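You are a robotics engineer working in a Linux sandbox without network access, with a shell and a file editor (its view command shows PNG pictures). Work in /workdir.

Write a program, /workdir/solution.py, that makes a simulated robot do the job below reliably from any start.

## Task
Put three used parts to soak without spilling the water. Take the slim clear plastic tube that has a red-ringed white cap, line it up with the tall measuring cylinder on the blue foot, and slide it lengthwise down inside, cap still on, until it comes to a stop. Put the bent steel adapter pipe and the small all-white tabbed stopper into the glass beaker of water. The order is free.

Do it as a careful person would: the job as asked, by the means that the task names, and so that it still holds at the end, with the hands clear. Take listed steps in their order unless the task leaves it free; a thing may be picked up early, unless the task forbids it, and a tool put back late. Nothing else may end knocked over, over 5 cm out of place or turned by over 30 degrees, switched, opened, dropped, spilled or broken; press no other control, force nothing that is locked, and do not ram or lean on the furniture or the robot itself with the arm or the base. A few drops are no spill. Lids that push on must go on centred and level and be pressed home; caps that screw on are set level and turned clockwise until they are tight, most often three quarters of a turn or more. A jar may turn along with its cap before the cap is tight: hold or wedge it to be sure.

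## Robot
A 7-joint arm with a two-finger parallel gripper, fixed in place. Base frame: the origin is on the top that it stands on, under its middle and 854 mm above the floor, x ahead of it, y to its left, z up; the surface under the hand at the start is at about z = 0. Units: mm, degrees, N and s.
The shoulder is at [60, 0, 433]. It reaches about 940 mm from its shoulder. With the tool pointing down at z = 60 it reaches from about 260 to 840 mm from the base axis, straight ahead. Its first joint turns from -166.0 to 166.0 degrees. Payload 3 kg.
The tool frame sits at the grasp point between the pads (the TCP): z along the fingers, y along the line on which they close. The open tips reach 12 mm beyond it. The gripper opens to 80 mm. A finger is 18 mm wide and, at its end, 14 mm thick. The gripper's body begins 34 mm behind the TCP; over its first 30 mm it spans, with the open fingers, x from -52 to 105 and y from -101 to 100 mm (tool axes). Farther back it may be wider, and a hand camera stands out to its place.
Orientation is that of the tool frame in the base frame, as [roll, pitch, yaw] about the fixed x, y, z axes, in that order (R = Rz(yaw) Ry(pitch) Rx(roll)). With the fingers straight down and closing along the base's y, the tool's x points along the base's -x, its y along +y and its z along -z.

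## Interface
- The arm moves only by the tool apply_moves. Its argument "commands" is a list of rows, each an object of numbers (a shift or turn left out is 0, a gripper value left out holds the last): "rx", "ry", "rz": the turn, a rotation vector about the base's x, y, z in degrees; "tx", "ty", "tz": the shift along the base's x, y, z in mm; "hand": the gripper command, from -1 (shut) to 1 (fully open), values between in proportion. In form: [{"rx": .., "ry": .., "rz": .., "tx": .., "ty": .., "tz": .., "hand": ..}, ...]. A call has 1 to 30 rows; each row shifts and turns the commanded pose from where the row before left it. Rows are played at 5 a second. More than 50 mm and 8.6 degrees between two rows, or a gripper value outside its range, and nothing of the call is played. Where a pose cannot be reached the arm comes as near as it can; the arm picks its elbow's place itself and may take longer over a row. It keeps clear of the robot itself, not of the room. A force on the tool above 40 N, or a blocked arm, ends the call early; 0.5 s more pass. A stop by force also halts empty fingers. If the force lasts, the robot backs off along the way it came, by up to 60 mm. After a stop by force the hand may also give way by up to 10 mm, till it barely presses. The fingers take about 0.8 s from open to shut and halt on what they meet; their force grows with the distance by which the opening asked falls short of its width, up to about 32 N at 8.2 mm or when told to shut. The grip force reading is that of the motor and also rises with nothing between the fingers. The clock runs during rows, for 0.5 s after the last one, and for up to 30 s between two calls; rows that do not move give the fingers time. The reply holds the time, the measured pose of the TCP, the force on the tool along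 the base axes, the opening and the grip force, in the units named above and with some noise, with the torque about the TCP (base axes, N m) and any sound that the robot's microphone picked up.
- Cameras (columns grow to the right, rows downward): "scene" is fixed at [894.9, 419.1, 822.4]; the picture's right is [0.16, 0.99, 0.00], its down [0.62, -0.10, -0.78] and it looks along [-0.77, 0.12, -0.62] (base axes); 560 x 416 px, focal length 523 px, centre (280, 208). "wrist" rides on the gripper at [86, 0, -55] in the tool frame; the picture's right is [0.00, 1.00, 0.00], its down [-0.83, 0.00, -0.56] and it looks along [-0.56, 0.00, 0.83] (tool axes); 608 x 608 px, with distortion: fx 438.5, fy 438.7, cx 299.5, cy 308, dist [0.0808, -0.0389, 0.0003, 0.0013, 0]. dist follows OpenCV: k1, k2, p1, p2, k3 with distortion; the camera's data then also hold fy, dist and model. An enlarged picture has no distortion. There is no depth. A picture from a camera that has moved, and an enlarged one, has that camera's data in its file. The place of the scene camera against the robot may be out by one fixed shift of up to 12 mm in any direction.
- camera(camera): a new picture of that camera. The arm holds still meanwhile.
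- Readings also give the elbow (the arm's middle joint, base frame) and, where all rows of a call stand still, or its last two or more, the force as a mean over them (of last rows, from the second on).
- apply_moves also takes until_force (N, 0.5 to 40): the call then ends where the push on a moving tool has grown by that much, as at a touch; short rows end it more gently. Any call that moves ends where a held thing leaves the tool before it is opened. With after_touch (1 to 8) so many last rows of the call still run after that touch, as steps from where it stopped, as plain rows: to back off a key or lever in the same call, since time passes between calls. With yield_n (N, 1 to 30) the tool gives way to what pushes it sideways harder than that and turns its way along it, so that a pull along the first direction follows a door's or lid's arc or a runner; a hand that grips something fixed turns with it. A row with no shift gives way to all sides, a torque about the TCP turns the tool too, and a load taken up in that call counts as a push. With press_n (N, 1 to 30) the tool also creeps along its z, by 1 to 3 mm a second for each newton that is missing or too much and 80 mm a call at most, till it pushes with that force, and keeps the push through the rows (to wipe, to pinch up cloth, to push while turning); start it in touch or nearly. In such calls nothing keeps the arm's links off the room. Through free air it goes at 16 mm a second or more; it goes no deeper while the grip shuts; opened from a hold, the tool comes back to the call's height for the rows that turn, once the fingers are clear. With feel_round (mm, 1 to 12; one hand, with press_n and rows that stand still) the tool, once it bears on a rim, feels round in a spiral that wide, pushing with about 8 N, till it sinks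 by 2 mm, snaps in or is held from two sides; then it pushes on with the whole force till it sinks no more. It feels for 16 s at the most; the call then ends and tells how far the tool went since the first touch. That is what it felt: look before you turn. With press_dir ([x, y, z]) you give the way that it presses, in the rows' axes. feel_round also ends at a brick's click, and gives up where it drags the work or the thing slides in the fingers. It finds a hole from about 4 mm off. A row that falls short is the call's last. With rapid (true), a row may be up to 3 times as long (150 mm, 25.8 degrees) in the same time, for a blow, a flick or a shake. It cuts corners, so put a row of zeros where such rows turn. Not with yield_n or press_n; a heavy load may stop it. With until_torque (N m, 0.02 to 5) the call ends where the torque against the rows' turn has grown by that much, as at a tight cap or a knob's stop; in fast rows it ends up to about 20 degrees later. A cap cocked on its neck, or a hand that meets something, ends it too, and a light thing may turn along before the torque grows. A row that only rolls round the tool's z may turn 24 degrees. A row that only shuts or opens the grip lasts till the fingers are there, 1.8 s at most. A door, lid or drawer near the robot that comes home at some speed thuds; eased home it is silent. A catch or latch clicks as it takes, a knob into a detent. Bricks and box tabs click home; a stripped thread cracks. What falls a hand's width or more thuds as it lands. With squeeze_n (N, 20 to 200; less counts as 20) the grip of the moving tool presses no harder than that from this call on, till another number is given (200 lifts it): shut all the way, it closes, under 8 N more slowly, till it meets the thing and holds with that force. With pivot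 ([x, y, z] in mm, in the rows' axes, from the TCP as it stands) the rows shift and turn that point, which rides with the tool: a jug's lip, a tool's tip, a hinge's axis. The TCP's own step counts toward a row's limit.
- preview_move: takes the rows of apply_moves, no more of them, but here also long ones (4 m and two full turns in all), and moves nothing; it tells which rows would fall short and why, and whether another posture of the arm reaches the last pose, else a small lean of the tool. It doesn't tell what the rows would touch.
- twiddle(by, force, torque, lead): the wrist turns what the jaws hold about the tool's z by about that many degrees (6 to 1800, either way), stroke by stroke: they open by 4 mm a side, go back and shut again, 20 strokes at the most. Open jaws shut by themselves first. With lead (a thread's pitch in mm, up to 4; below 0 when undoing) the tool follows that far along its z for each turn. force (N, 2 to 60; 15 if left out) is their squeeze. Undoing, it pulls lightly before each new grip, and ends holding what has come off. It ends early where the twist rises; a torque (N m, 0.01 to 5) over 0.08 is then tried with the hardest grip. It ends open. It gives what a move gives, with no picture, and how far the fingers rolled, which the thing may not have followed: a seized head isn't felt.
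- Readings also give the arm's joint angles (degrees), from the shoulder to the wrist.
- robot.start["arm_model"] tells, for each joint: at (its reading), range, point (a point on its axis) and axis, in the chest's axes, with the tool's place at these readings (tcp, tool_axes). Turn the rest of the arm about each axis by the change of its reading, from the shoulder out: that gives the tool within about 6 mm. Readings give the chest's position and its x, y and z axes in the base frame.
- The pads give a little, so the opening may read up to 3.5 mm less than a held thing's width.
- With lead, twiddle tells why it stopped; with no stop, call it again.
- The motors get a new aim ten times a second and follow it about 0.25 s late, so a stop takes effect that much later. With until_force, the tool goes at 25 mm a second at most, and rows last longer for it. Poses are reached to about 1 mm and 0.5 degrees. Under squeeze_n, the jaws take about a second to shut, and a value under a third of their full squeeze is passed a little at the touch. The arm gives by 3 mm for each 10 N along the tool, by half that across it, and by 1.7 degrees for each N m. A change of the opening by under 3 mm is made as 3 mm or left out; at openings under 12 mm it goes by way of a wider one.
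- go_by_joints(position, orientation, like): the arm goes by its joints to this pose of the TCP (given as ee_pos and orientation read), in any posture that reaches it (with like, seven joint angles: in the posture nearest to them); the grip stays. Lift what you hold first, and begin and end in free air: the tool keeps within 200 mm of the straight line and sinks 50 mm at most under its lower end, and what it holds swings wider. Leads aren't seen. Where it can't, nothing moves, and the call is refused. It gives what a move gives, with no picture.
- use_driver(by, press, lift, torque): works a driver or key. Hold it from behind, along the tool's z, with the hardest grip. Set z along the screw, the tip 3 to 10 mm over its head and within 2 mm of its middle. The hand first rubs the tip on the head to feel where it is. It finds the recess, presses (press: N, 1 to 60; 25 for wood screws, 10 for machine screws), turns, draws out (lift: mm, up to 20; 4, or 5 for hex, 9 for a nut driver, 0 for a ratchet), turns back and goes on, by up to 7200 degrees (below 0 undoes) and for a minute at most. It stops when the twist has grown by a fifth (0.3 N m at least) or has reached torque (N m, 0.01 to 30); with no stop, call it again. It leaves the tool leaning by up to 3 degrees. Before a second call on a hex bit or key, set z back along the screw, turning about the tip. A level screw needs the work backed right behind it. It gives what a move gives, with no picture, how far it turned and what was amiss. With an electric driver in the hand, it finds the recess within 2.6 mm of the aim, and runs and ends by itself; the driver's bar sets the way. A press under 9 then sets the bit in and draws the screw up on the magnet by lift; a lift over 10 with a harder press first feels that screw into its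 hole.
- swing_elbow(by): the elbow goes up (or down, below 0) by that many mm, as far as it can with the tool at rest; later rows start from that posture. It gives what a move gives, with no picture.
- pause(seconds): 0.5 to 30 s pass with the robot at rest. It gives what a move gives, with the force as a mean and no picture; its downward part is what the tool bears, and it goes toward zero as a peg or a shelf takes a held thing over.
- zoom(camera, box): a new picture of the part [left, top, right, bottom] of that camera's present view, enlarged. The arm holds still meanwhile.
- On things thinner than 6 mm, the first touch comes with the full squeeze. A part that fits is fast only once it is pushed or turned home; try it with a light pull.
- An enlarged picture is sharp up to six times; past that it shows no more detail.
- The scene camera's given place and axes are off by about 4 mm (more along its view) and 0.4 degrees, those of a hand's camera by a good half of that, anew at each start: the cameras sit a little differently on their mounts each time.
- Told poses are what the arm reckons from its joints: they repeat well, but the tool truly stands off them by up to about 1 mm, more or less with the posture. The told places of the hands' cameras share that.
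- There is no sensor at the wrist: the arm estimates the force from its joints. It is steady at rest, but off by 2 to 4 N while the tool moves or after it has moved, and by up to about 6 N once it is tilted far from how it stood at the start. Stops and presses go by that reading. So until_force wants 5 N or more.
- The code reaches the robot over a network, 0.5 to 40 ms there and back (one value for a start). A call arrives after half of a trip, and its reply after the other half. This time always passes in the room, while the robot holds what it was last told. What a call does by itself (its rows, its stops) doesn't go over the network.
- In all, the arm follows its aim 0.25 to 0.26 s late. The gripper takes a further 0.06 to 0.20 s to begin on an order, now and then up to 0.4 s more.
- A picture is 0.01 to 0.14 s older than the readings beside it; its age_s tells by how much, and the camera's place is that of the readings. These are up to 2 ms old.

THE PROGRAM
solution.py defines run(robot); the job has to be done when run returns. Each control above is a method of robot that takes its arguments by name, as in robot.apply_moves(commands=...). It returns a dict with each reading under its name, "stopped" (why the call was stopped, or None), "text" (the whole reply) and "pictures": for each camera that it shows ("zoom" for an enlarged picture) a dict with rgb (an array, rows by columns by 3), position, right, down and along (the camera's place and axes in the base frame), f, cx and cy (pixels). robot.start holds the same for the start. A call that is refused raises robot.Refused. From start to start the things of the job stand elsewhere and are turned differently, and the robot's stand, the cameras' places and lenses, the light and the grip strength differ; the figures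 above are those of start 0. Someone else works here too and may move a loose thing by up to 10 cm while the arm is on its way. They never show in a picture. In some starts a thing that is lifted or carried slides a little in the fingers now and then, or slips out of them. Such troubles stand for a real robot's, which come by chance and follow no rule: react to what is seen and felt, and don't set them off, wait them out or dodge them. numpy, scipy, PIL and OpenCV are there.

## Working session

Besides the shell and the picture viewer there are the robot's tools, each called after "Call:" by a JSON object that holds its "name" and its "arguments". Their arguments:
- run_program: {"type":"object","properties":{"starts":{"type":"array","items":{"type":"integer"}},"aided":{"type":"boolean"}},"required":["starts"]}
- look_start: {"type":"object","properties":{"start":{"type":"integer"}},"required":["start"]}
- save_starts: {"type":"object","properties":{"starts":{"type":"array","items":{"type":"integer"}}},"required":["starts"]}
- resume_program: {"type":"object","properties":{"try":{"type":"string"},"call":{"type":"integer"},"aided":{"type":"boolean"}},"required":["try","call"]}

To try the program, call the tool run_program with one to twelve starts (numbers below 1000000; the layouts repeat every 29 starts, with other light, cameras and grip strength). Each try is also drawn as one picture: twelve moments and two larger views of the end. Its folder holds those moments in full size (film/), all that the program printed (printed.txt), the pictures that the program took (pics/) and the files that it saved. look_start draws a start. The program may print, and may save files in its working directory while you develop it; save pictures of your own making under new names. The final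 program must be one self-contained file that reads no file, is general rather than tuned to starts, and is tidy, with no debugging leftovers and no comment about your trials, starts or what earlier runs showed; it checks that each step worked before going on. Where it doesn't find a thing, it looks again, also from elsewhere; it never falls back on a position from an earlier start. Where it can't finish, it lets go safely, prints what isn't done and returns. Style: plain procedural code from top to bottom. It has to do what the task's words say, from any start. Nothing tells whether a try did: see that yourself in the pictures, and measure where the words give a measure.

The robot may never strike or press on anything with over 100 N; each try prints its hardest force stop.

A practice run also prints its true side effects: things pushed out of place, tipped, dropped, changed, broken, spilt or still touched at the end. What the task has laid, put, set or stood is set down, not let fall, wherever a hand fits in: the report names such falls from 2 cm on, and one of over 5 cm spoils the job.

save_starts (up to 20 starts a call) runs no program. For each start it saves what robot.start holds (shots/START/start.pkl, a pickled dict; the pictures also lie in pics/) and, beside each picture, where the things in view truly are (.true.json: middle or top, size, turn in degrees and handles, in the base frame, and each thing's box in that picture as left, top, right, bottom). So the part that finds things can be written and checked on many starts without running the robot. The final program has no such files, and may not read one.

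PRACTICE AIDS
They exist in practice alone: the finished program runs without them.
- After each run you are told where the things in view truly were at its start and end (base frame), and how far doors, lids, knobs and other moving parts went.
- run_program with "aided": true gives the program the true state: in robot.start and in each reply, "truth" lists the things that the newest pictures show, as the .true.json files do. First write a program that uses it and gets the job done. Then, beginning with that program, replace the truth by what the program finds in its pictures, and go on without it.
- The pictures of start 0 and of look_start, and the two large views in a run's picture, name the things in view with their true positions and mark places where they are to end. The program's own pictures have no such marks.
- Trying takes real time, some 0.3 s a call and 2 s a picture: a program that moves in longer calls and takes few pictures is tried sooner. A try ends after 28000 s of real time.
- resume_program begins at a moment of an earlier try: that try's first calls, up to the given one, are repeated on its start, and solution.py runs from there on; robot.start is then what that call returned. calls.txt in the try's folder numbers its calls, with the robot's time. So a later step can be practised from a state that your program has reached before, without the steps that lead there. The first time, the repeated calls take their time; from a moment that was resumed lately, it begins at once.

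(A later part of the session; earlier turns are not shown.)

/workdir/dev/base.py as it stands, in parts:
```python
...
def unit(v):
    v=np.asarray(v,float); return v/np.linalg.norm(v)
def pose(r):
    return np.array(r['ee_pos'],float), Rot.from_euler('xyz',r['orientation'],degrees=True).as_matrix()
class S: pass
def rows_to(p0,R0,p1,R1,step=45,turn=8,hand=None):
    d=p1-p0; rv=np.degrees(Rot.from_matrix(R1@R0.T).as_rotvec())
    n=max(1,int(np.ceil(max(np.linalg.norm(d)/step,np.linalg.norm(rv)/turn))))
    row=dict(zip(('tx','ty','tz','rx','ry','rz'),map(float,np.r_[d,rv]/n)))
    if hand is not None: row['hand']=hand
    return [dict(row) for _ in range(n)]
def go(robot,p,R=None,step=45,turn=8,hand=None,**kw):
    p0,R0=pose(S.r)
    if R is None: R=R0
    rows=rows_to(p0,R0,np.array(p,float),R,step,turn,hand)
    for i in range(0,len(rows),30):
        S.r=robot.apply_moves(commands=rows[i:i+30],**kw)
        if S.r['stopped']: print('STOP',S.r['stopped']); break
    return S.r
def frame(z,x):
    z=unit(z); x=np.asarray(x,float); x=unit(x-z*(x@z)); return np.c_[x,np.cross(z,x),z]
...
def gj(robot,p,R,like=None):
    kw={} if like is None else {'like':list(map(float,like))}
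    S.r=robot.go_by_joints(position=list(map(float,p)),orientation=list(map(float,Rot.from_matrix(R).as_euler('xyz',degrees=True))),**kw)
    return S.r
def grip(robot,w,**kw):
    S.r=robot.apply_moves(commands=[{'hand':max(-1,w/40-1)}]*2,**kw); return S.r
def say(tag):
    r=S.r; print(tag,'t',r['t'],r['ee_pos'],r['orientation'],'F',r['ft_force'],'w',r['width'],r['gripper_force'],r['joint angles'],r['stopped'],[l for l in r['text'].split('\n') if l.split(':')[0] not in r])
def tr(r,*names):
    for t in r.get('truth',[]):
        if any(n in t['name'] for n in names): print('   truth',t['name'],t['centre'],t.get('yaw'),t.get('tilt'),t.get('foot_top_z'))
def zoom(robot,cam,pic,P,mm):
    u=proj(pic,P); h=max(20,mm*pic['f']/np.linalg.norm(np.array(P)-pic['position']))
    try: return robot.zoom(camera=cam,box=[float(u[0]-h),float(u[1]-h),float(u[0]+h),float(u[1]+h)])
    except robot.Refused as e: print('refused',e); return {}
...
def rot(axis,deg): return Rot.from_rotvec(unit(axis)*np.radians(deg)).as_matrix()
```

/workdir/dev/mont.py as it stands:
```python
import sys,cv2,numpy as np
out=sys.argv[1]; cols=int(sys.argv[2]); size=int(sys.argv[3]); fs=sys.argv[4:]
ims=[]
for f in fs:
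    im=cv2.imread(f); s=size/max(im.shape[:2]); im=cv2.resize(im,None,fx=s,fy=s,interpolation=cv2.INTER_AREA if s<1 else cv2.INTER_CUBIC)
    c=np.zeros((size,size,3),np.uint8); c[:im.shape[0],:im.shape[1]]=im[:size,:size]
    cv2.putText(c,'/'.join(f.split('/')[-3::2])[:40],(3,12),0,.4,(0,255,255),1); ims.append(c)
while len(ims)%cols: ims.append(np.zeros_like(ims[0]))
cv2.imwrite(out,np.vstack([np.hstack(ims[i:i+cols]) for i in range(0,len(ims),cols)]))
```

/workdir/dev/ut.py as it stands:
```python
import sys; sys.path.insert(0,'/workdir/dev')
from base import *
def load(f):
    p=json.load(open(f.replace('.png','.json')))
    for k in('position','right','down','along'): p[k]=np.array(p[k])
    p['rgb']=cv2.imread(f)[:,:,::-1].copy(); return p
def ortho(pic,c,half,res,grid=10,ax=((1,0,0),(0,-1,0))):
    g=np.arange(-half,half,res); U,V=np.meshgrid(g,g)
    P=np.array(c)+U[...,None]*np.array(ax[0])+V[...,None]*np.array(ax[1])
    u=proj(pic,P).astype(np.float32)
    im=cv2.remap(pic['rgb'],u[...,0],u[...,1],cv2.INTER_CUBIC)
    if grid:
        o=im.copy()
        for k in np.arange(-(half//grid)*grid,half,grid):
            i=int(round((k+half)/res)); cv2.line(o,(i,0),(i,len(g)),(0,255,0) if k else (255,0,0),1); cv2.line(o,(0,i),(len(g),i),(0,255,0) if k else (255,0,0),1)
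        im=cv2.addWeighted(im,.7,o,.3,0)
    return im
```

Call:
{"name": "run_program", "arguments": {"starts": [14], "aided": true}}

```text
start 14: the program ran to its end; ended at 69 s after 47 calls; force stops 1, the hardest at 40 N; side effects: cylinder is still touched; picture: runs/006_start14/film.png
truly, at the start (base frame, mm): plastic reservoir tube middle [610.0, 92.0, 9.0], turned 180.0 degrees; measuring cylinder middle [571.0, 413.0, 121.0], turned 154.0 degrees; white tabbed stopper middle [444.0, 401.0, 6.0], turned -80.0 degrees; lab beaker middle [336.0, 402.0, 44.0], turned -146.0 degrees; bent steel adapter middle [302.0, 205.0, 5.0], turned 180.0 degrees
truly, at the end (base frame, mm): measuring cylinder middle [575.0, 415.0, 122.0], turned 153.0 degrees; white tabbed stopper middle [321.0, 398.0, 33.0], turned -136.0 degrees; lab beaker middle [341.0, 402.0, 44.0], turned -146.0 degrees; bent steel adapter middle [343.0, 398.0, 41.0], turned -135.0 degrees
truly, parts that move: front carton flap turns from 0 (shut) to 180 (open) degrees: 104 at the start, 104 to 104 on the way, 104 at the end; back carton flap turns from 0 (shut) to 180 (open) degrees: 104 at the start, 104 to 104 on the way, 104 at the end; valve knob turns from 0 (shut) to 180 (open) degrees: -0 at the start, -0 to -0 on the way, -0 at the end
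 102, 'foot_top_z': [17.0, 46.0]}, {'name': 'lab beaker', 'centre': [341.0, 402.0, 44.0], 'size': [75.0, 71.0, 95.0], 'yaw': -146.0, 'tilt': 0, 'foot_top_z': [-4.0, 91.0]}, {'name': 'bent steel adapter', 'centre': [298.0, 205.0, 354.0], 'size': [48.0, 21.0, 89.0], 'yaw': 180.0, 'tilt': 90, 'foot_top_z': [341.0, 368.0]}, {'name': 'long-port rubber valve', 'centre': [324.0, 37.0, 15.0], 'size': [30.0, 89.0, 90.0], 'yaw': 100.0, 'tilt': 90, 'foot_top_z': [0.0, 30.0]}, {'name': 'valve knob', 'centre': [282.0, 16.0, 15.0], 'handles': [[279.0, 15.0, 15.0]], 'moves': 'turns', 'axis': [-0.99, -0.15, 0.0], 'pivot': [291.0, 21.0, 15.0], 'now': -0.0, 'shut_open': [0.0, 180.0]}, {'name': 'small zip bag', 'centre': [449.0, 9.0, 6.0], 'corners': [[416.0, -43.0, 10.0], [512.0, -12.0, 6.0], [488.0, 57.0, 4.0], [377.0, 12.0, 1.0]], 'top_z': 24.0}], 'pictures': {}}
STOP stopped in row 5: the arm was blocked (hand on something outside); the commanded pose is now the measured one
   truth bent steel adapter [332.0, 401.0, 253.0] -79.0 179 [208.0, 298.0]
over t 65.4 [337.6, 418.4, 289.0] [122.7, -89.5, -122.8] F [3.4, 1.7, 2.4] w 11.0 40.8 [40.5, 47.2, -3.5, 89.2, 48.2, 124.0, 28.5] stopped in row 5: the arm was blocked (hand on something outside); the commanded pose is now the measured one []
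STOP stopped in row 3: the arm was blocked (hand on something outside); the commanded pose is now the measured one
in t 66.5 [342.0, 423.6, 284.6] [133.5, -87.6, -133.5] F [2.4, -0.3, 3.4] w 11.0 41.0 [40.4, 48.0, -3.2, 87.7, 47.8, 123.2, 27.7] stopped in row 3: the arm was blocked (hand on something outside); the commanded pose is now the measured one []
   truth bent steel adapter [337.0, 407.0, 248.0] -79.0 178 [203.0, 294.0]
STOP stopped in row 2: the arm was blocked (hand on something outside); the commanded pose is now the measured one
done t 68.5 [342.6, 420.8, 283.2] [133.4, -87.1, -133.6] F [4.7, 1.4, 3.1] w 30.0 0.1 [40.2, 47.7, -3.2, 88.2, 47.4, 122.7, 26.9] stopped in row 2: the arm was blocked (hand on something outside); the commanded pose is now the measured one []
   truth white tabbed stopper [321.0, 398.0, 33.0] -136.0 96 [21.0, 46.0]
   truth lab beaker [341.0, 402.0, 44.0] -146.0 0 [-4.0, 91.0]
   truth bent steel adapter [343.0, 398.0, 41.0] -135.0 167 [-8.0, 90.0]
```

```bash
cd /workdir; cut -c1-260 runs/006_start14/printed.txt; python3 dev/mont.py pics/a.png 4 480 $(ls runs/006_start14/pics/*.png | tail -n +3)
```

```text
above t 2.5 [610.0, 160.8, 392.3] [-180.0, 44.9, 89.7] F [-0.4, -1.9, -1.5] w 80.0 0.2 [81.3, 33.7, -62.6, 104.0, -12.7, 76.0, 113.9] None []
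STOP stopped in row 4: the force on the tool passed its limit at 40 N (the readings are from after the stop); the commanded pose is now the measured one
at t 7.5 [610.2, 161.3, 29.2] [-179.9, 44.9, 90.2] F [-0.1, -2.4, -1.2] w 45.0 0.1 [73.8, 81.2, -51.5, 95.2, 25.3, 53.5, 111.1] stopped in row 4: the force on the tool passed its limit at 40 N (the readings are from after the stop); the commanded pose is now t
shut t 8.9 [610.3, 161.4, 29.4] [-179.9, 44.9, 90.2] F [-0.3, -1.7, -0.7] w 0.0 32.0 [73.8, 81.2, -51.6, 95.2, 25.2, 53.5, 111.1] None []
lifted t 11.2 [610.1, 161.1, 412.8] [-179.9, 44.8, 90.3] F [0.6, -1.4, -2.3] w 0.0 32.2 [91.7, 53.4, -82.4, 103.2, 8.9, 76.9, 96.5] None []
   truth plastic reservoir tube [610.0, 91.0, 9.0] 179.0 90 [-5.0, 23.0]
   truth red-ringed cap [611.0, 150.0, 9.0] 179.0 90 [-2.0, 20.0]
over t 18.3 [568.2, 411.0, 381.2] [-179.9, -45.5, 38.9] F [-2.7, -0.3, 3.8] w 0.0 30.6 [-37.7, 50.7, 81.4, 120.9, -103.7, 33.4, -114.0] None []
   truth plastic reservoir tube [610.0, 91.0, 9.0] 179.0 90 [-5.0, 23.0]
   truth plastic reservoir tube [610.0, 91.0, 9.0] 179.0 90 [-5.0, 23.0]
in t 21.0 [568.7, 410.7, 276.6] [-179.9, -44.8, 38.9] F [-1.4, 1.5, 1.5] w 0.0 32.1 [-30.7, 58.5, 70.6, 119.0, -120.5, 33.2, -103.8] None []
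STOP stopped in row 10: the force on the tool changed by as much as was asked; the commanded pose now lies on the row's line, as far along as the tool got
stop t 23.6 [568.5, 410.5, 260.6] [-179.9, -44.7, 38.9] F [-0.9, 1.7, 3.6] w 0.0 31.4 [-29.6, 59.6, 68.9, 118.4, -123.0, 33.1, -102.2] stopped in row 10: the force on the tool changed by as much as was asked; the commanded pose now lies on the row's line, as f
   truth plastic reservoir tube [610.0, 91.0, 9.0] 179.0 90 [-5.0, 23.0]
   truth measuring cylinder [571.0, 413.0, 121.0] 154.0 0 [-4.0, 246.0]
   truth red-ringed cap [611.0, 150.0, 9.0] 179.0 90 [-2.0, 20.0]
left t 26.1 [529.7, 379.6, 360.1] [-179.9, -44.7, 38.8] F [-1.2, 0.2, 3.5] w 35.0 0.0 [-44.8, 46.7, 83.4, 129.8, -107.7, 30.6, -107.4] None []
   truth plastic reservoir tube [610.0, 91.0, 9.0] 179.0 90 [-5.0, 23.0]
   truth measuring cylinder [571.0, 413.0, 121.0] 154.0 0 [-4.0, 246.0]
   truth red-ringed cap [611.0, 150.0, 9.0] 179.0 90 [-2.0, 20.0]
stopper t 35.4 [443.9, 401.7, 17.5] [179.5, -1.3, 179.9] F [-0.5, -1.3, 14.0] w 17.8 40.8 [20.2, 53.7, 21.0, 112.9, -45.4, 22.3, 76.5] None []
   truth white tabbed stopper [445.0, 400.0, 117.0] -80.0 3 [107.0, 128.0]
in beaker t 39.4 [337.0, 401.7, 88.5] [180.0, -0.1, -179.8] F [-1.3, 1.1, 0.9] w 17.8 41.7 [23.6, 37.4, 24.6, 131.8, -48.2, 19.7, 89.8] None []
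open t 40.5 [337.0, 401.7, 88.4] [179.9, -0.3, -179.9] F [-0.1, 0.6, 0.2] w 24.8 0.1 [23.3, 37.5, 24.8, 131.8, -47.9, 19.8, 89.5] None []
   truth white tabbed stopper [333.0, 398.0, 32.0] 60.0 99 [19.0, 45.0]
   truth lab beaker [341.0, 402.0, 44.0] -146.0 0 [-4.0, 91.0]
adapter t 55.5 [316.6, 240.7, 10.0] [-179.8, 0.0, 90.1] F [-0.2, 0.4, 1.0] w 11.0 40.3 [145.5, -70.6, -131.0, 141.8, -111.3, 49.9, -162.3] None []
   truth bent steel adapter [298.0, 205.0, 354.0] 180.0 90 [341.0, 368.0]
{'stopped': None, 'text': 'every row is in reach', 'every row is in reach': '', 'truth': [{'name': 'plastic reservoir tube', 'centre': [610.0, 91.0, 9.0], 'size': [29.0, 21.0, 104.0], 'yaw': 179.0, 'tilt': 90, 'foot_top_z': [-5.0, 23.0]}, {'name': 'measuring c
STOP stopped in row 5: the arm was blocked (hand on something outside); the commanded pose is now the measured one
   truth bent steel adapter [332.0, 401.0, 253.0] -79.0 179 [208.0, 298.0]
over t 65.4 [337.6, 418.4, 289.0] [122.7, -89.5, -122.8] F [3.4, 1.7, 2.4] w 11.0 40.8 [40.5, 47.2, -3.5, 89.2, 48.2, 124.0, 28.5] stopped in row 5: the arm was blocked (hand on something outside); the commanded pose is now the measured one []
STOP stopped in row 3: the arm was blocked (hand on something outside); the commanded pose is now the measured one
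in t 66.5 [342.0, 423.6, 284.6] [133.5, -87.6, -133.5] F [2.4, -0.3, 3.4] w 11.0 41.0 [40.4, 48.0, -3.2, 87.7, 47.8, 123.2, 27.7] stopped in row 3: the arm was blocked (hand on something outside); the commanded pose is now the measured one []
   truth bent steel adapter [337.0, 407.0, 248.0] -79.0 178 [203.0, 294.0]
STOP stopped in row 2: the arm was blocked (hand on something outside); the commanded pose is now the measured one
done t 68.5 [342.6, 420.8, 283.2] [133.4, -87.1, -133.6] F [4.7, 1.4, 3.1] w 30.0 0.1 [40.2, 47.7, -3.2, 88.2, 47.4, 122.7, 26.9] stopped in row 2: the arm was blocked (hand on something outside); the commanded pose is now the measured one []
   truth white tabbed stopper [321.0, 398.0, 33.0] -136.0 96 [21.0, 46.0]
   truth lab beaker [341.0, 402.0, 44.0] -146.0 0 [-4.0, 91.0]
   truth bent steel adapter [343.0, 398.0, 41.0] -135.0 167 [-8.0, 90.0]
```

View /workdir/pics/a.png

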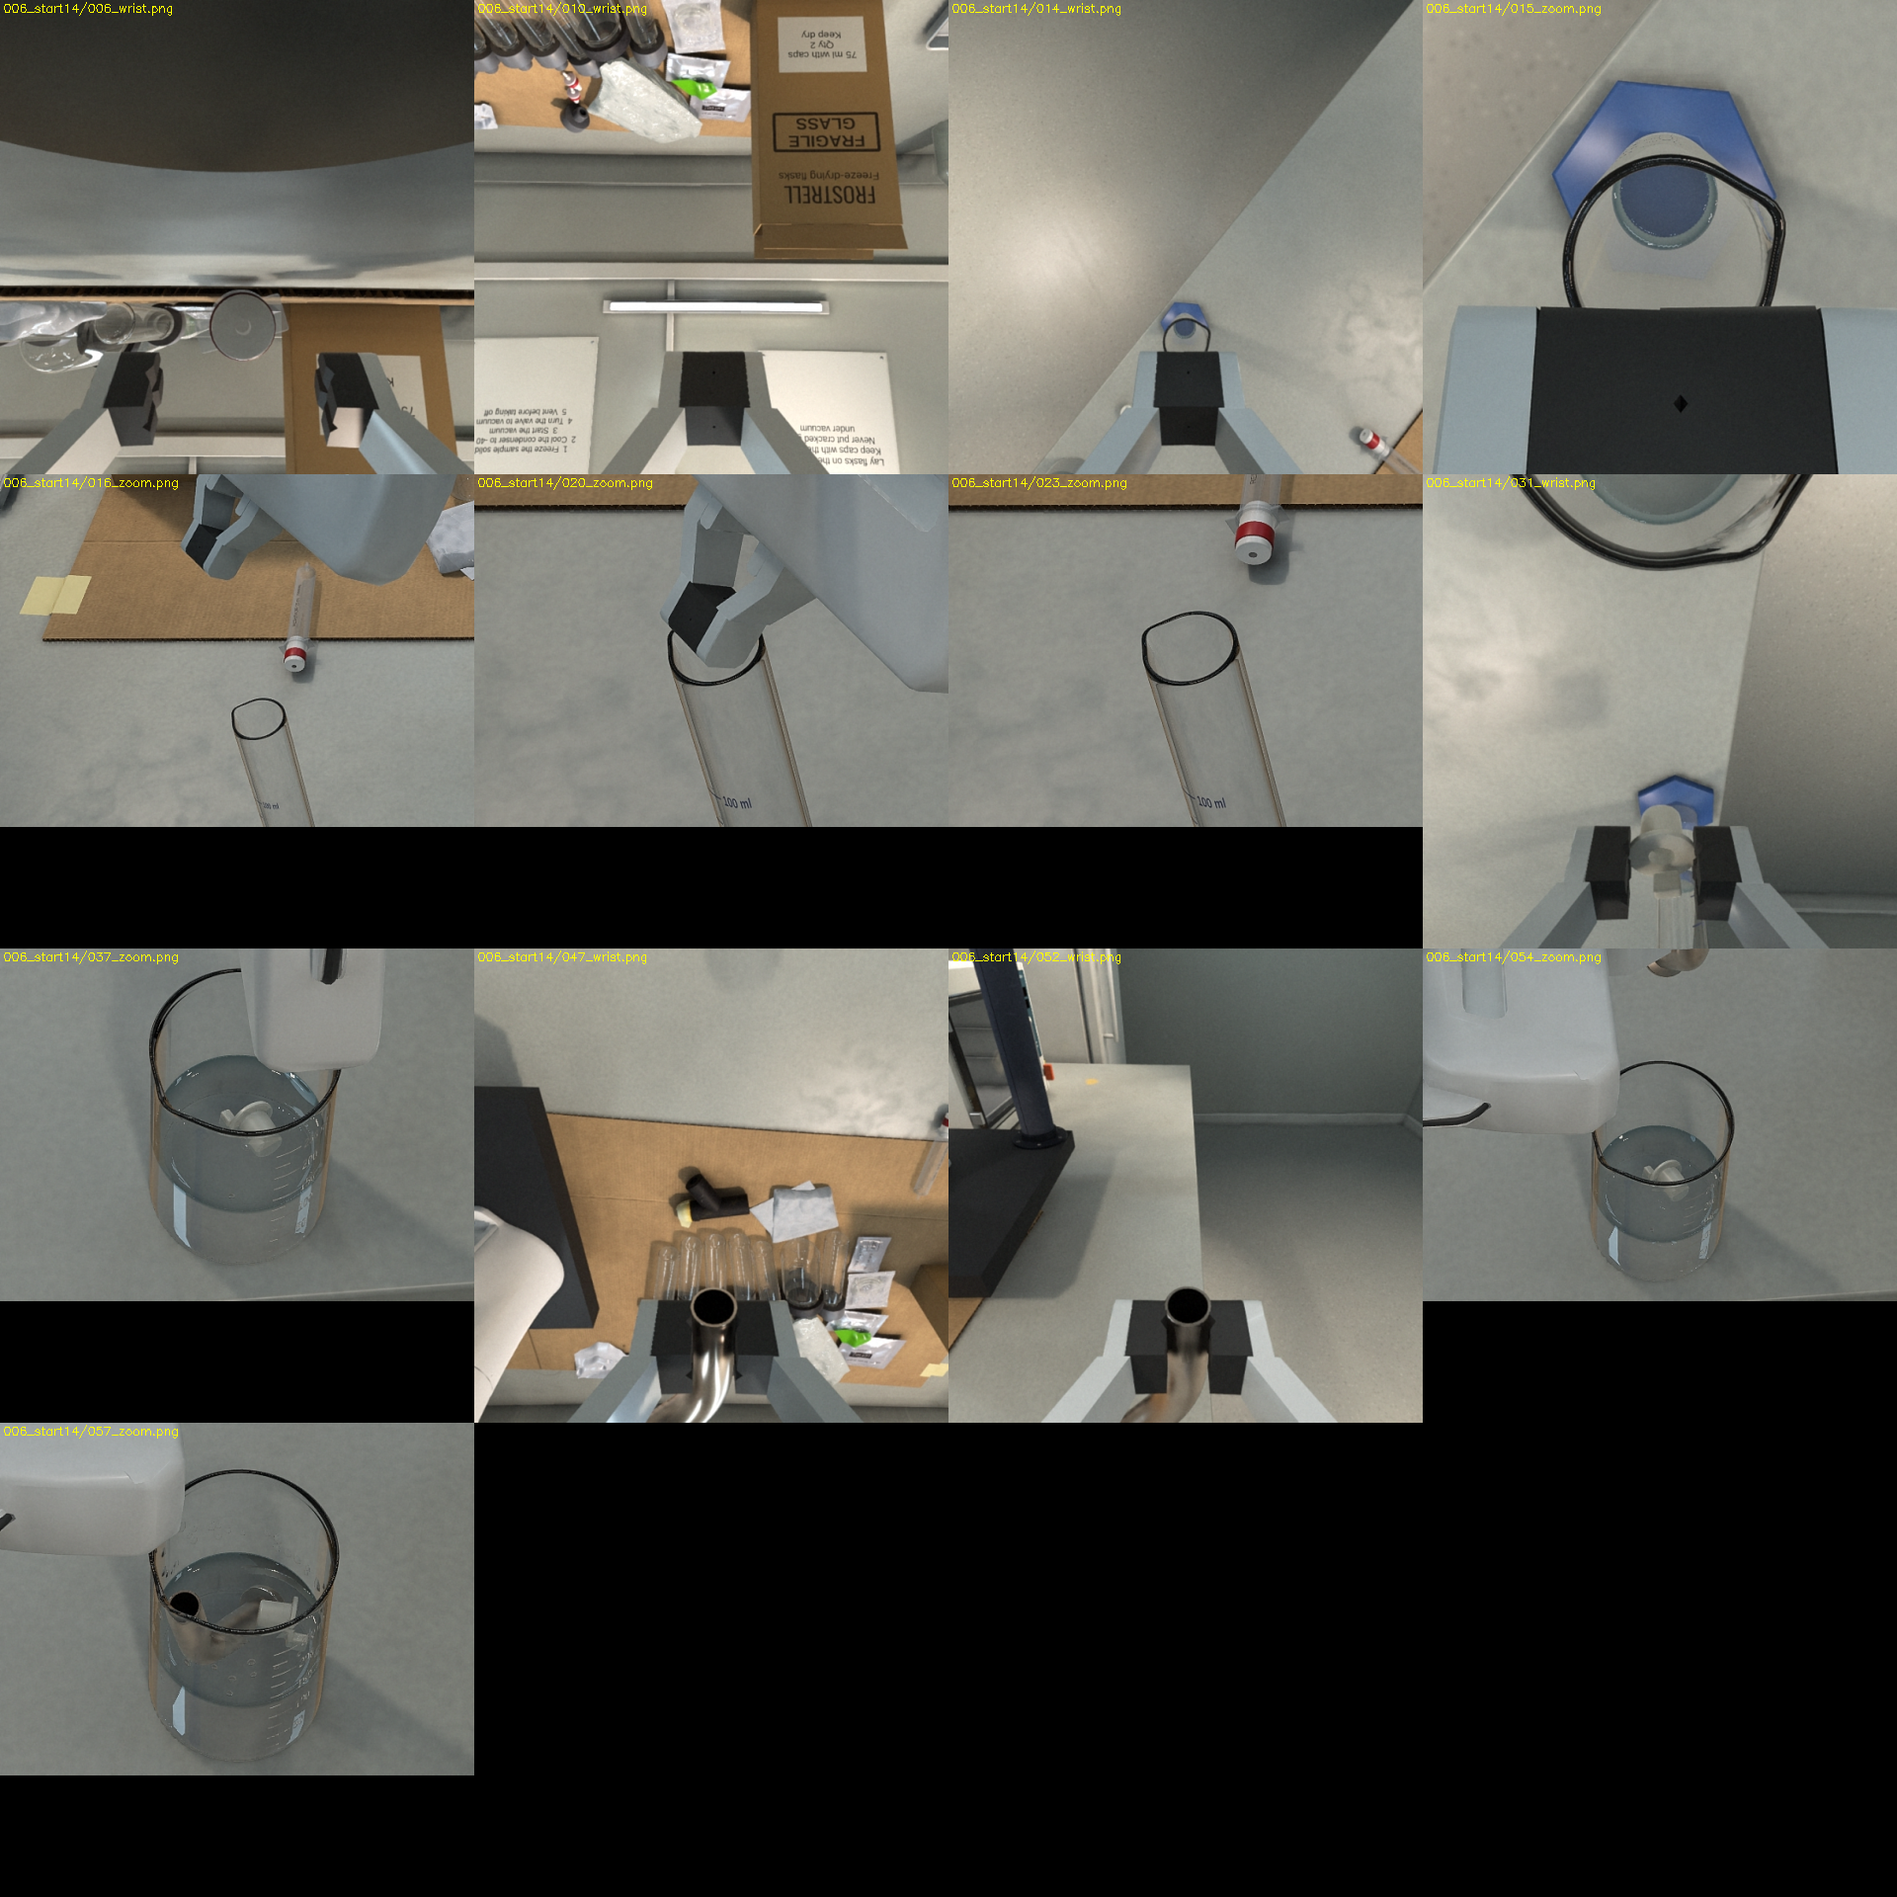

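```bash
cd /workdir; cat > dev/ex3.py <<'E'
def run(robot):
    S.r=robot.start
    sc=robot.start['pictures']['scene']
    T={t['name'].split()[-1]:np.array(t['centre']) for t in robot.start['truth']}
    al=35 if T['cylinder'][1]>400 else 0
    a=np.radians(al); u=np.array([0,1.,0])
    R=frame(-Z*np.cos(a)-u*np.sin(a),-u)
    g=T['tube']+u*(68 if al else 64); g[2]=12.5 if al else 11
    gj(robot,g+Z*380,R,[10,20,0,100,0,60,-130]); say('above'); grip(robot,45)
    go(robot,g+Z*60); robot.camera(camera='wrist'); go(robot,g,R,step=15); say('at'); 
    grip(robot,0); say('shut'); tr(robot.camera(camera='wrist'),'tube','ringed')
    go(robot,g+Z*400,R); say('lifted'); tr(robot.camera(camera='wrist'),'tube','ringed')
    c=T['cylinder'].copy(); c[2]=246; h=unit([c[0]-60,c[1],0])
    R2=frame(-Z*np.sin(a)+h*np.cos(a),-Z)
    off=R.T@(np.array([g[0],g[1],9])-g)
    top=c-R2@off+Z*(121+15)
    gj(robot,top+Z*60,R2,[30,0,0,120,0,-20,-45]); go(robot,top,R2); say('over'); r=robot.camera(camera='wrist'); tr(r,'tube','ringed')
    tr(zoom(robot,'scene',sc,c+Z*60,100),'tube','ringed')
    go(robot,top-Z*70,R2,step=10); say('in'); r=robot.camera(camera='wrist')
    go(robot,top-Z*105,R2,step=10); say('in')
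    go(robot,top-Z*135,R2,step=2,until_force=6); say('stop'); r=robot.camera(camera='wrist')
    tr(zoom(robot,'scene',sc,c,60),'tube','ringed','cyl')
    grip(robot,35); p,_=pose(S.r); go(robot,p+Z*60-h*50); say('left'); r=robot.camera(camera='wrist')
    robot.pause(seconds=5)
    tr(zoom(robot,'scene',sc,c,60),'tube','ringed','cyl')
E
cat dev/base.py dev/ex3.py > solution.py
```

```text
(no output)
```

Call:
{"name": "run_program", "arguments": {"starts": [14,24], "aided": true}}

```text
start 14: the program ran to its end; ended at 29 s after 24 calls; force stops 0; side effects: none; picture: runs/007_start14/film.png
truly, at the start (base frame, mm): plastic reservoir tube middle [610.0, 92.0, 9.0], turned 180.0 degrees; measuring cylinder middle [571.0, 413.0, 121.0], turned 154.0 degrees; white tabbed stopper middle [444.0, 401.0, 6.0], turned -80.0 degrees; lab beaker middle [336.0, 402.0, 44.0], turned -146.0 degrees; bent steel adapter middle [302.0, 205.0, 5.0], turned 180.0 degrees
truly, at the end (base frame, mm): plastic reservoir tube middle [571.0, 413.0, 196.0], turned 144.0 degrees; measuring cylinder middle [571.0, 413.0, 121.0], turned 154.0 degrees; white tabbed stopper middle [444.0, 401.0, 6.0], turned -80.0 degrees; lab beaker middle [336.0, 402.0, 44.0], turned -146.0 degrees; bent steel adapter middle [302.0, 205.0, 5.0], turned 180.0 degrees; red-ringed cap middle [571.0, 413.0, 255.0], turned 144.0 degrees
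truly, parts that move: front carton flap turns from 0 (shut) to 180 (open) degrees: 104 at the start, 104 to 104 on the way, 104 at the end; back carton flap turns from 0 (shut) to 180 (open) degrees: 104 at the start, 104 to 104 on the way, 104 at the end
above t 4.0 [610.3, 159.4, 392.9] [-180.0, -34.9, -89.8] F [-0.4, -1.6, -3.0] w 80.0 0.2 [71.7, 22.1, -51.4, 106.7, -16.1, 72.7, -63.1] None []
at t 8.7 [610.0, 159.5, 11.8] [180.0, -35.0, -90.1] F [0.3, 0.1, -0.1] w 45.0 0.0 [54.1, 64.4, -31.5, 100.1, -0.5, 40.6, -55.6] None []
shut t 10.1 [610.0, 159.9, 12.0] [179.9, -35.0, -89.6] F [-0.6, -0.4, 0.2] w 16.6 40.8 [54.2, 64.3, -31.5, 100.3, -0.7, 40.3, -55.8] None []
   truth plastic reservoir tube [611.0, 92.0, 9.0] -179.0 90 [-5.0, 23.0]
   truth red-ringed cap [610.0, 151.0, 9.0] -179.0 90 [-2.0, 20.0]
lifted t 12.4 [609.4, 159.5, 413.3] [-179.8, -34.7, -90.3] F [-0.2, -2.6, -1.4] w 16.6 41.0 [72.5, 20.5, -52.2, 105.4, -16.8, 75.2, -63.2] None []
   truth plastic reservoir tube [609.0, 92.0, 410.0] -180.0 90 [396.0, 424.0]
   truth red-ringed cap [609.0, 151.0, 410.0] -180.0 90 [399.0, 421.0]
over t 17.2 [567.4, 411.0, 381.9] [180.0, 55.4, -141.2] F [-1.9, -0.7, 4.0] w 16.6 40.9 [16.2, 17.7, 28.4, 132.3, 20.1, -25.5, -22.6] None []
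   truth plastic reservoir tube [570.0, 413.0, 314.0] 144.0 0 [262.0, 366.0]
   truth red-ringed cap [570.0, 413.0, 373.0] 144.0 0 [359.0, 387.0]
   truth plastic reservoir tube [570.0, 413.0, 314.0] 144.0 0 [262.0, 366.0]
   truth red-ringed cap [570.0, 413.0, 373.0] 144.0 0 [359.0, 387.0]
in t 19.1 [569.3, 410.7, 312.1] [-179.7, 55.0, -140.7] F [-3.9, 0.5, 4.8] w 16.6 41.2 [25.0, 26.6, 17.0, 131.6, 10.0, -32.9, -14.0] None []
in t 20.1 [569.2, 411.5, 304.3] [179.7, 54.6, -141.1] F [-1.4, 0.1, 4.4] w 16.6 41.0 [39.7, 26.7, -1.2, 131.5, -1.6, -32.8, 1.6] None []
stop t 21.4 [569.3, 411.5, 300.4] [-179.7, 54.3, -140.6] F [-1.3, 0.5, 3.3] w 16.6 41.0 [40.0, 27.1, -1.4, 131.3, -1.0, -32.7, 1.0] None []
   truth plastic reservoir tube [571.0, 412.0, 232.0] 144.0 1 [180.0, 284.0]
   truth measuring cylinder [571.0, 413.0, 121.0] 154.0 0 [-4.0, 246.0]
   truth red-ringed cap [571.0, 413.0, 291.0] 144.0 1 [277.0, 305.0]
left t 23.5 [531.4, 379.5, 359.9] [-179.7, 54.3, -140.7] F [-2.9, 1.1, 3.5] w 34.6 0.0 [40.0, 12.7, -1.4, 142.5, -0.9, -29.6, 0.6] None []
   truth plastic reservoir tube [571.0, 413.0, 196.0] 144.0 0 [144.0, 248.0]
   truth measuring cylinder [571.0, 413.0, 121.0] 154.0 0 [-4.0, 246.0]
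   truth red-ringed cap [571.0, 413.0, 255.0] 144.0 0 [241.0, 269.0]

start 24: the program crashed; ended at 11 s after 10 calls; force stops 0; side effects: reservoir/cap is still touched; picture: runs/007_start24/film.png
truly, at the start (base frame, mm): plastic reservoir tube middle [610.0, 92.0, 9.0], turned 180.0 degrees; measuring cylinder middle [709.0, 347.0, 121.0], turned -91.0 degrees; white tabbed stopper middle [370.0, 280.0, 6.0], turned -64.0 degrees; lab beaker middle [285.0, 387.0, 44.0], turned -87.0 degrees; bent steel adapter middle [302.0, 205.0, 5.0], turned 180.0 degrees; front carton flap middle [740.0, -97.0, 314.0], turned to 104.0 degrees (shut 0.0, open 180.0)
truly, at the end (base frame, mm): plastic reservoir tube middle [610.0, 93.0, 409.0], turned -180.0 degrees; measuring cylinder middle [709.0, 347.0, 121.0], turned -91.0 degrees; white tabbed stopper middle [370.0, 280.0, 6.0], turned -64.0 degrees; lab beaker middle [285.0, 387.0, 44.0], turned -87.0 degrees; bent steel adapter middle [302.0, 205.0, 5.0], turned 180.0 degrees; red-ringed cap middle [610.0, 152.0, 409.0], turned -180.0 degrees; front carton flap middle [740.0, -97.0, 314.0], turned to 104.0 degrees (shut 0.0, open 180.0); back carton flap middle [740.0, -164.0, 314.0], turned to 104.0 degrees (shut 0.0, open 180.0); tall carton middle [740.0, -130.0, 150.0], turned 180.0 degrees
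truly, parts that move: front carton flap turns from 0 (shut) to 180 (open) degrees: 104 at the start, 104 to 104 on the way, 104 at the end; back carton flap turns from 0 (shut) to 180 (open) degrees: 104 at the start, 104 to 104 on the way, 104 at the end
above t 2.7 [609.6, 156.0, 390.6] [-179.9, 0.1, -90.0] F [1.0, -0.9, 0.9] w 80.1 0.1 [42.7, 7.0, -27.7, 116.9, 4.0, 56.8, -77.0] None []
at t 7.4 [610.2, 154.8, 10.9] [179.9, 0.0, -90.0] F [0.5, 2.0, 0.1] w 45.1 0.1 [28.6, 52.7, -10.0, 111.3, 26.4, 18.3, -92.8] None []
shut t 8.8 [610.1, 154.8, 11.0] [-180.0, 0.0, -90.0] F [0.5, 2.0, 0.3] w 16.5 38.8 [28.7, 52.7, -10.1, 111.3, 26.4, 18.3, -92.7] None []
   truth plastic reservoir tube [611.0, 92.0, 9.0] 180.0 90 [-5.0, 23.0]
   truth red-ringed cap [610.0, 151.0, 9.0] -180.0 90 [-2.0, 20.0]
lifted t 11.1 [609.5, 156.1, 410.9] [179.9, 0.0, -90.0] F [-1.2, 0.5, -2.0] w 16.5 38.6 [39.9, 5.6, -24.7, 115.1, 2.8, 59.9, -76.1] None []
   truth plastic reservoir tube [610.0, 93.0, 409.0] -180.0 90 [395.0, 423.0]
   truth red-ringed cap [610.0, 152.0, 409.0] -180.0 90 [398.0, 420.0]
Traceback (most recent call last):
  File "solution.py", line 71, in run
    gj(robot,top+Z*60,R2,[30,0,0,120,0,-20,-45]); go(robot,top,R2); say('over'); r=robot.camera(camera='wrist'); tr(r,'tube','ringed')
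    ~~^^^^^^^^^^^^^^^^^^^^^^^^^^^^^^^^^^^^^^^^^^
  File "solution.py", line 40, in gj
    S.r=robot.go_by_joints(position=list(map(float,p)),orientation=list(map(float,Rot.from_matrix(R).as_euler('xyz',degrees=True))),**kw)
        ~~~~~~~~~~~~~~~~~~^^^^^^^^^^^^^^^^^^^^^^^^^^^^^^^^^^^^^^^^^^^^^^^^^^^^^^^^^^^^^^^^^^^^^^^^^^^^^^^^^^^^^^^^^^^^^^^^^^^^^^^^^^^^^^^
Refused: it found no way there; nothing moved
```

```bash
cd /workdir; python3 dev/mont.py pics/a.png 4 480 $(ls runs/007_start14/pics/*.png | tail -n +3) $(ls runs/007_start24/pics/*.png | tail -n 2)
```

```text
(no output)
```

View /workdir/pics/a.png

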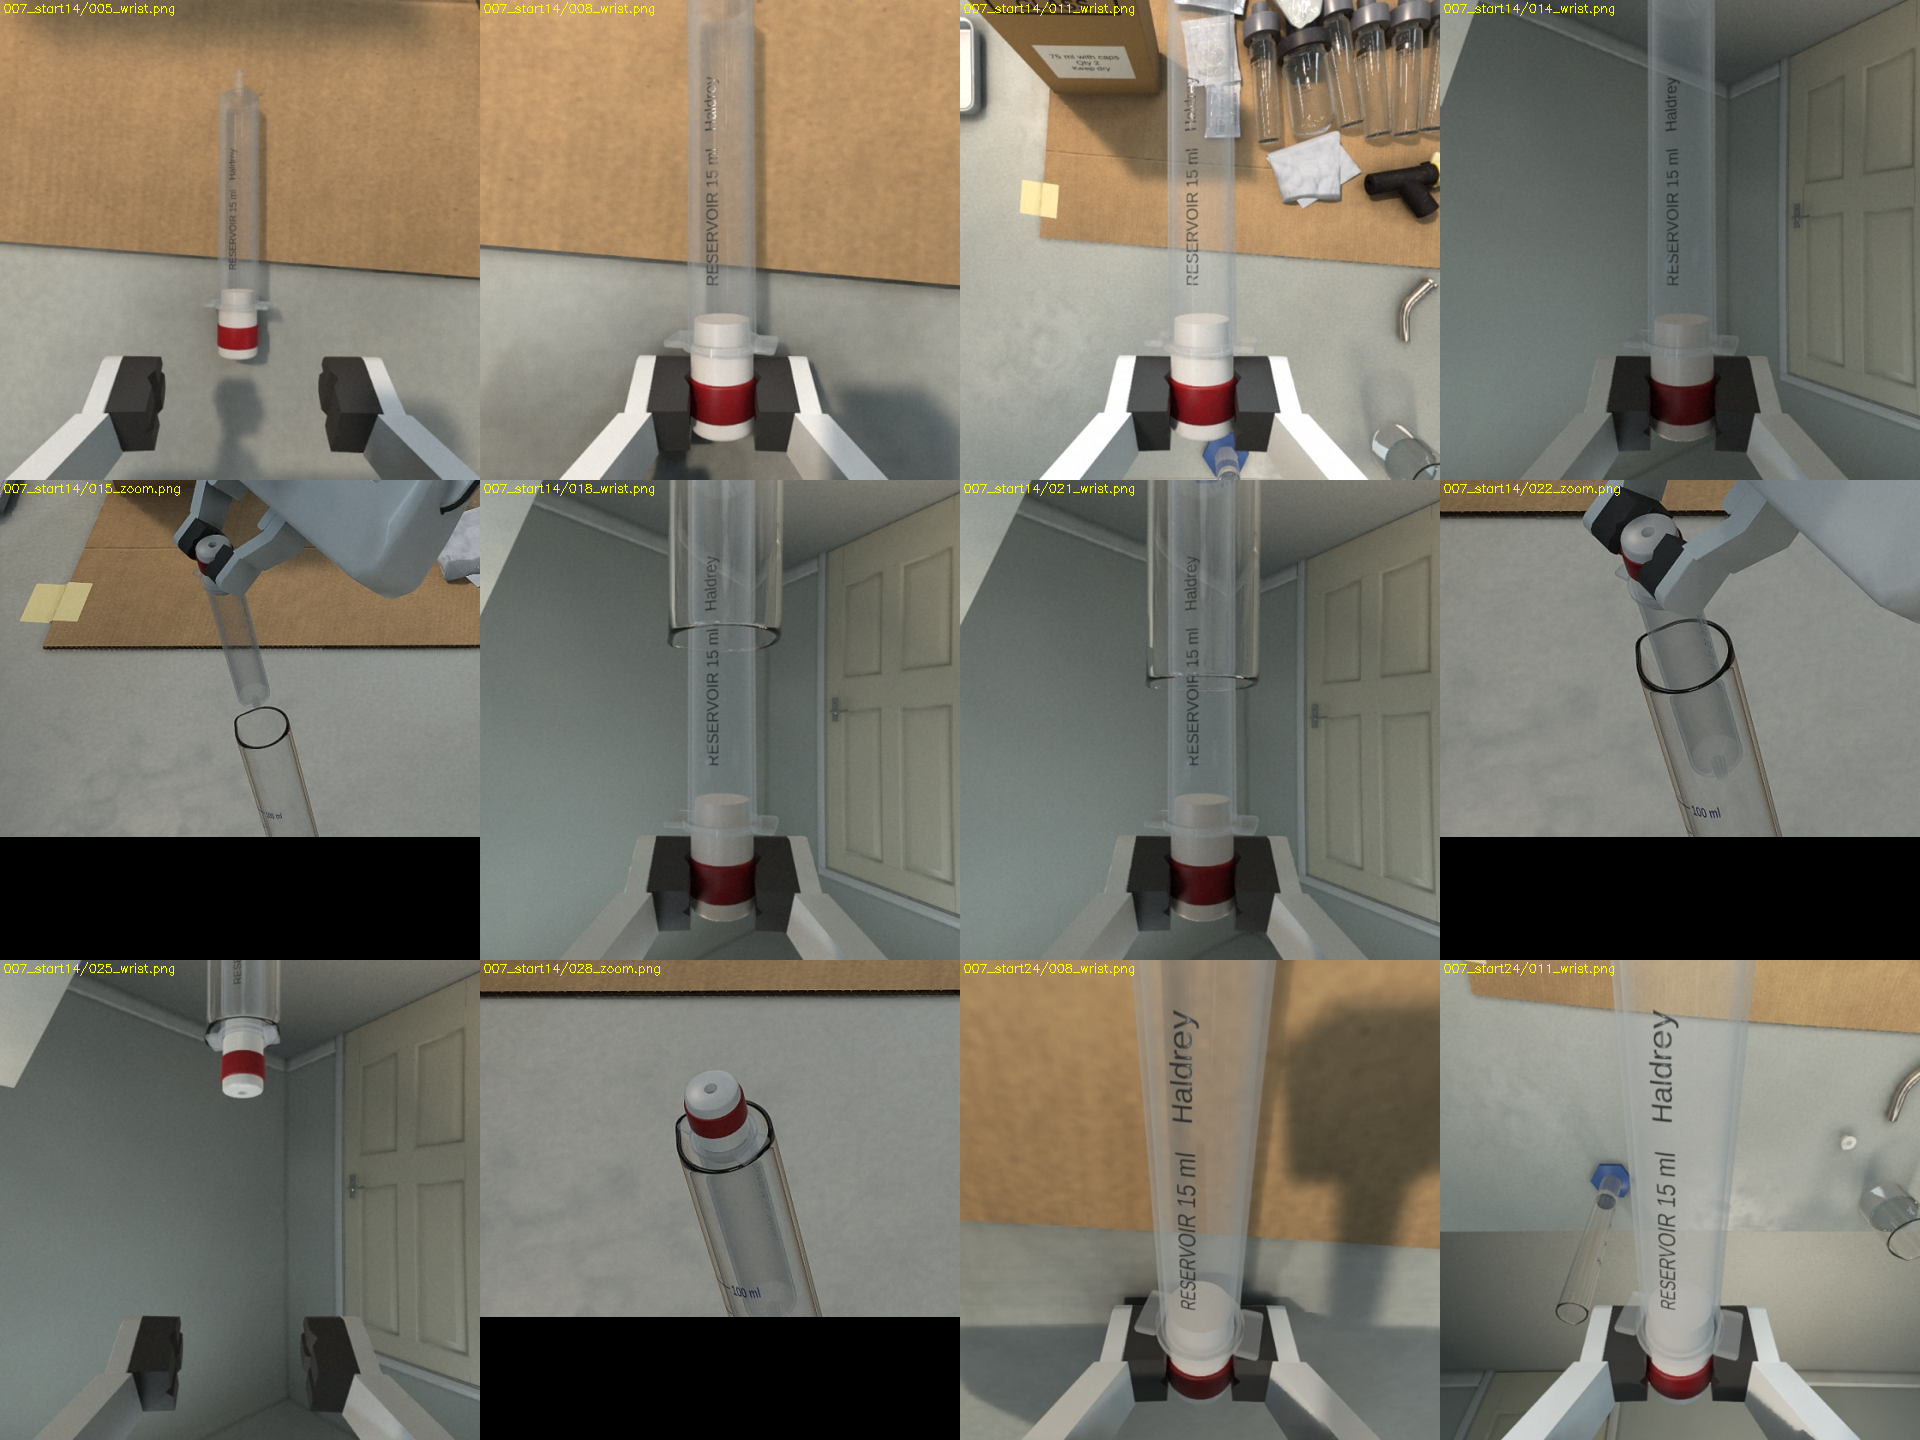

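```bash
cd /workdir; cat > dev/kin.py <<'E'
def make_arm(start):
    m=start['arm_model']; C=np.array(start['chest axes']).T; o=np.array(start['chest position'])
    return dict(at=np.array(m['at']),lim=np.array(m['range']),point=np.array(m['point'])@C.T+o,axis=np.array([unit(C@a) for a in m['axis']]),
        tcp=np.array(start['ee_pos'],float),R=pose(start)[1])
def fk(arm,q):
    n=len(q); R=np.tile(np.eye(3),(n,1,1)); t=np.zeros((n,3)); pts=[];axs=[]
    for j in range(7):
        p=R@arm['point'][j]+t; pts.append(p); axs.append(R@arm['axis'][j])
        R=R@Rot.from_rotvec(np.radians(q[:,j,None]-arm['at'][j])*arm['axis'][j]).as_matrix()
        t=p-R@arm['point'][j]
    return R@arm['tcp']+t,R@arm['R'],np.stack(pts,1),np.stack(axs,1)
def ik(arm,q,p,R,n=40):
    q=np.array(q,float)
    for _ in range(n):
        a,B,pts,axs=fk(arm,q)
        e=np.c_[(p-a)/300,Rot.from_matrix(R@B.transpose(0,2,1)).as_rotvec()]
        J=np.concatenate([np.cross(axs,a[:,None]-pts)/300,axs],2)
        dq=np.degrees(J@np.linalg.solve(J.transpose(0,2,1)@J+1e-4*np.eye(6),e[...,None]))[...,0]
        dq*=np.minimum(1,15/np.abs(dq).max(1,keepdims=True).clip(1e-9))
        q=np.clip(q+dq,*arm['lim'].T)
    return q,np.linalg.norm(e,axis=1)*300
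E
python3 - <<'E'
import sys; sys.path.insert(0,'/workdir/dev')
from ut import *
exec(open('dev/kin.py').read())
s=pickle.load(open('shots/14/start.pkl','rb')); arm=make_arm(s); print(s['joint angles'])
q=np.array([[71.7, 22.1, -51.4, 106.7, -16.1, 72.7, -63.1]])
p,R,_,_=fk(arm,q); print(p,Rot.from_matrix(R).as_euler('xyz',degrees=True))
for z in np.linspace(393,12,20): q,e=ik(arm,q,np.array([[610,159.5,z]]),R,4)
print(q.round(1),e,'real [54.1, 64.4, -31.5, 100.1, -0.5, 40.6, -55.6]')
q=np.array([[42.7, 7.0, -27.7, 116.9, 4.0, 56.8, -77.0]]);p,R,_,_=fk(arm,q)
for z in np.linspace(393,11,20): q,e=ik(arm,q,np.array([[610,155.5,z]]),R,4)
print(q.round(1),e,'real [28.6, 52.7, -10.0, 111.3, 26.4, 18.3, -92.8]')
print(fk(arm,np.array([[0,0,0,0,0,0,0.]]))[2].round(1),fk(arm,np.array([[0,0,0,0,0,0,0.]]))[0])
E
cat > dev/ex4.py <<'E'
def run(robot):
    S.r=robot.start
    sc=robot.start['pictures']['scene']
    T={t['name'].split()[-1]:np.array(t['centre']) for t in robot.start['truth']}
    s=T['stopper']; h=unit([s[0]-60,s[1],0]); print(np.hypot(s[0]-60,s[1]))
    o=np.array([60,0,0.])
    h2=rot(Z,6)@h
    for al in (42,):
        a=np.radians(al); R=frame(-Z*np.cos(a)+h2*np.sin(a),h2)
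        gj(robot,o+h2*750+Z*400,R); say('a'); S.r=robot.swing_elbow(by=200); say('swing')
        go(robot,o+h2*800+Z*60,R); say('b')
        for d in (830,840,845,850,860):
            p0,R0=pose(S.r)
            print(d,robot.preview_move(commands=rows_to(p0,R0,o+h2*d+Z*14,R))['text'])
        for d in (830,840,845,850,860):
            go(robot,o+h2*d+Z*14,R,step=5); say(d); p,_=pose(S.r); print(np.hypot(p[0]-60,p[1]))
        go(robot,o+h2*750+Z*400,R)
    P=sc['position']+sc['along']*720+sc['down']*40
    R=frame(sc['down'],sc['along']); gj(robot,P,R); pickle.dump(pose(S.r),open('pose.pkl','wb'))
    zoom(robot,'scene',sc,P-R[:,2]*110,170)
E
cat dev/base.py dev/ex4.py > solution.py
```

```text
[72.7, -18.6, 1.6, 130.9, 0.5, 67.7, 74.0]
[[610.30996214 159.94554204 392.93937508]] [[-179.93338822  -34.88363957  -89.81968323]]
[[ 54.4  64.4 -31.6 100.4  -0.2  40.2 -56. ]] [2.27098291e-07] real [54.1, 64.4, -31.5, 100.1, -0.5, 40.6, -55.6]
[[ 29.1  52.8 -10.3 111.3  27.5  18.1 -93.5]] [1.49615098e-07] real [28.6, 52.7, -10.0, 111.3, 26.4, 18.3, -92.8]
[[[ 5.9900e+01 -0.0000e+00  4.3300e+02]
  [ 5.9900e+01 -0.0000e+00  4.3300e+02]
  [ 5.9900e+01 -0.0000e+00  7.4910e+02]
  [ 1.4240e+02 -1.0000e-01  7.4900e+02]
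  [ 5.9900e+01 -0.0000e+00  1.1330e+03]
  [ 5.9900e+01 -0.0000e+00  1.1330e+03]
  [-2.8100e+01  0.0000e+00  1.2399e+03]]] [[-2.81496632e+01 -6.40344553e-02  1.33994517e+03]]
```

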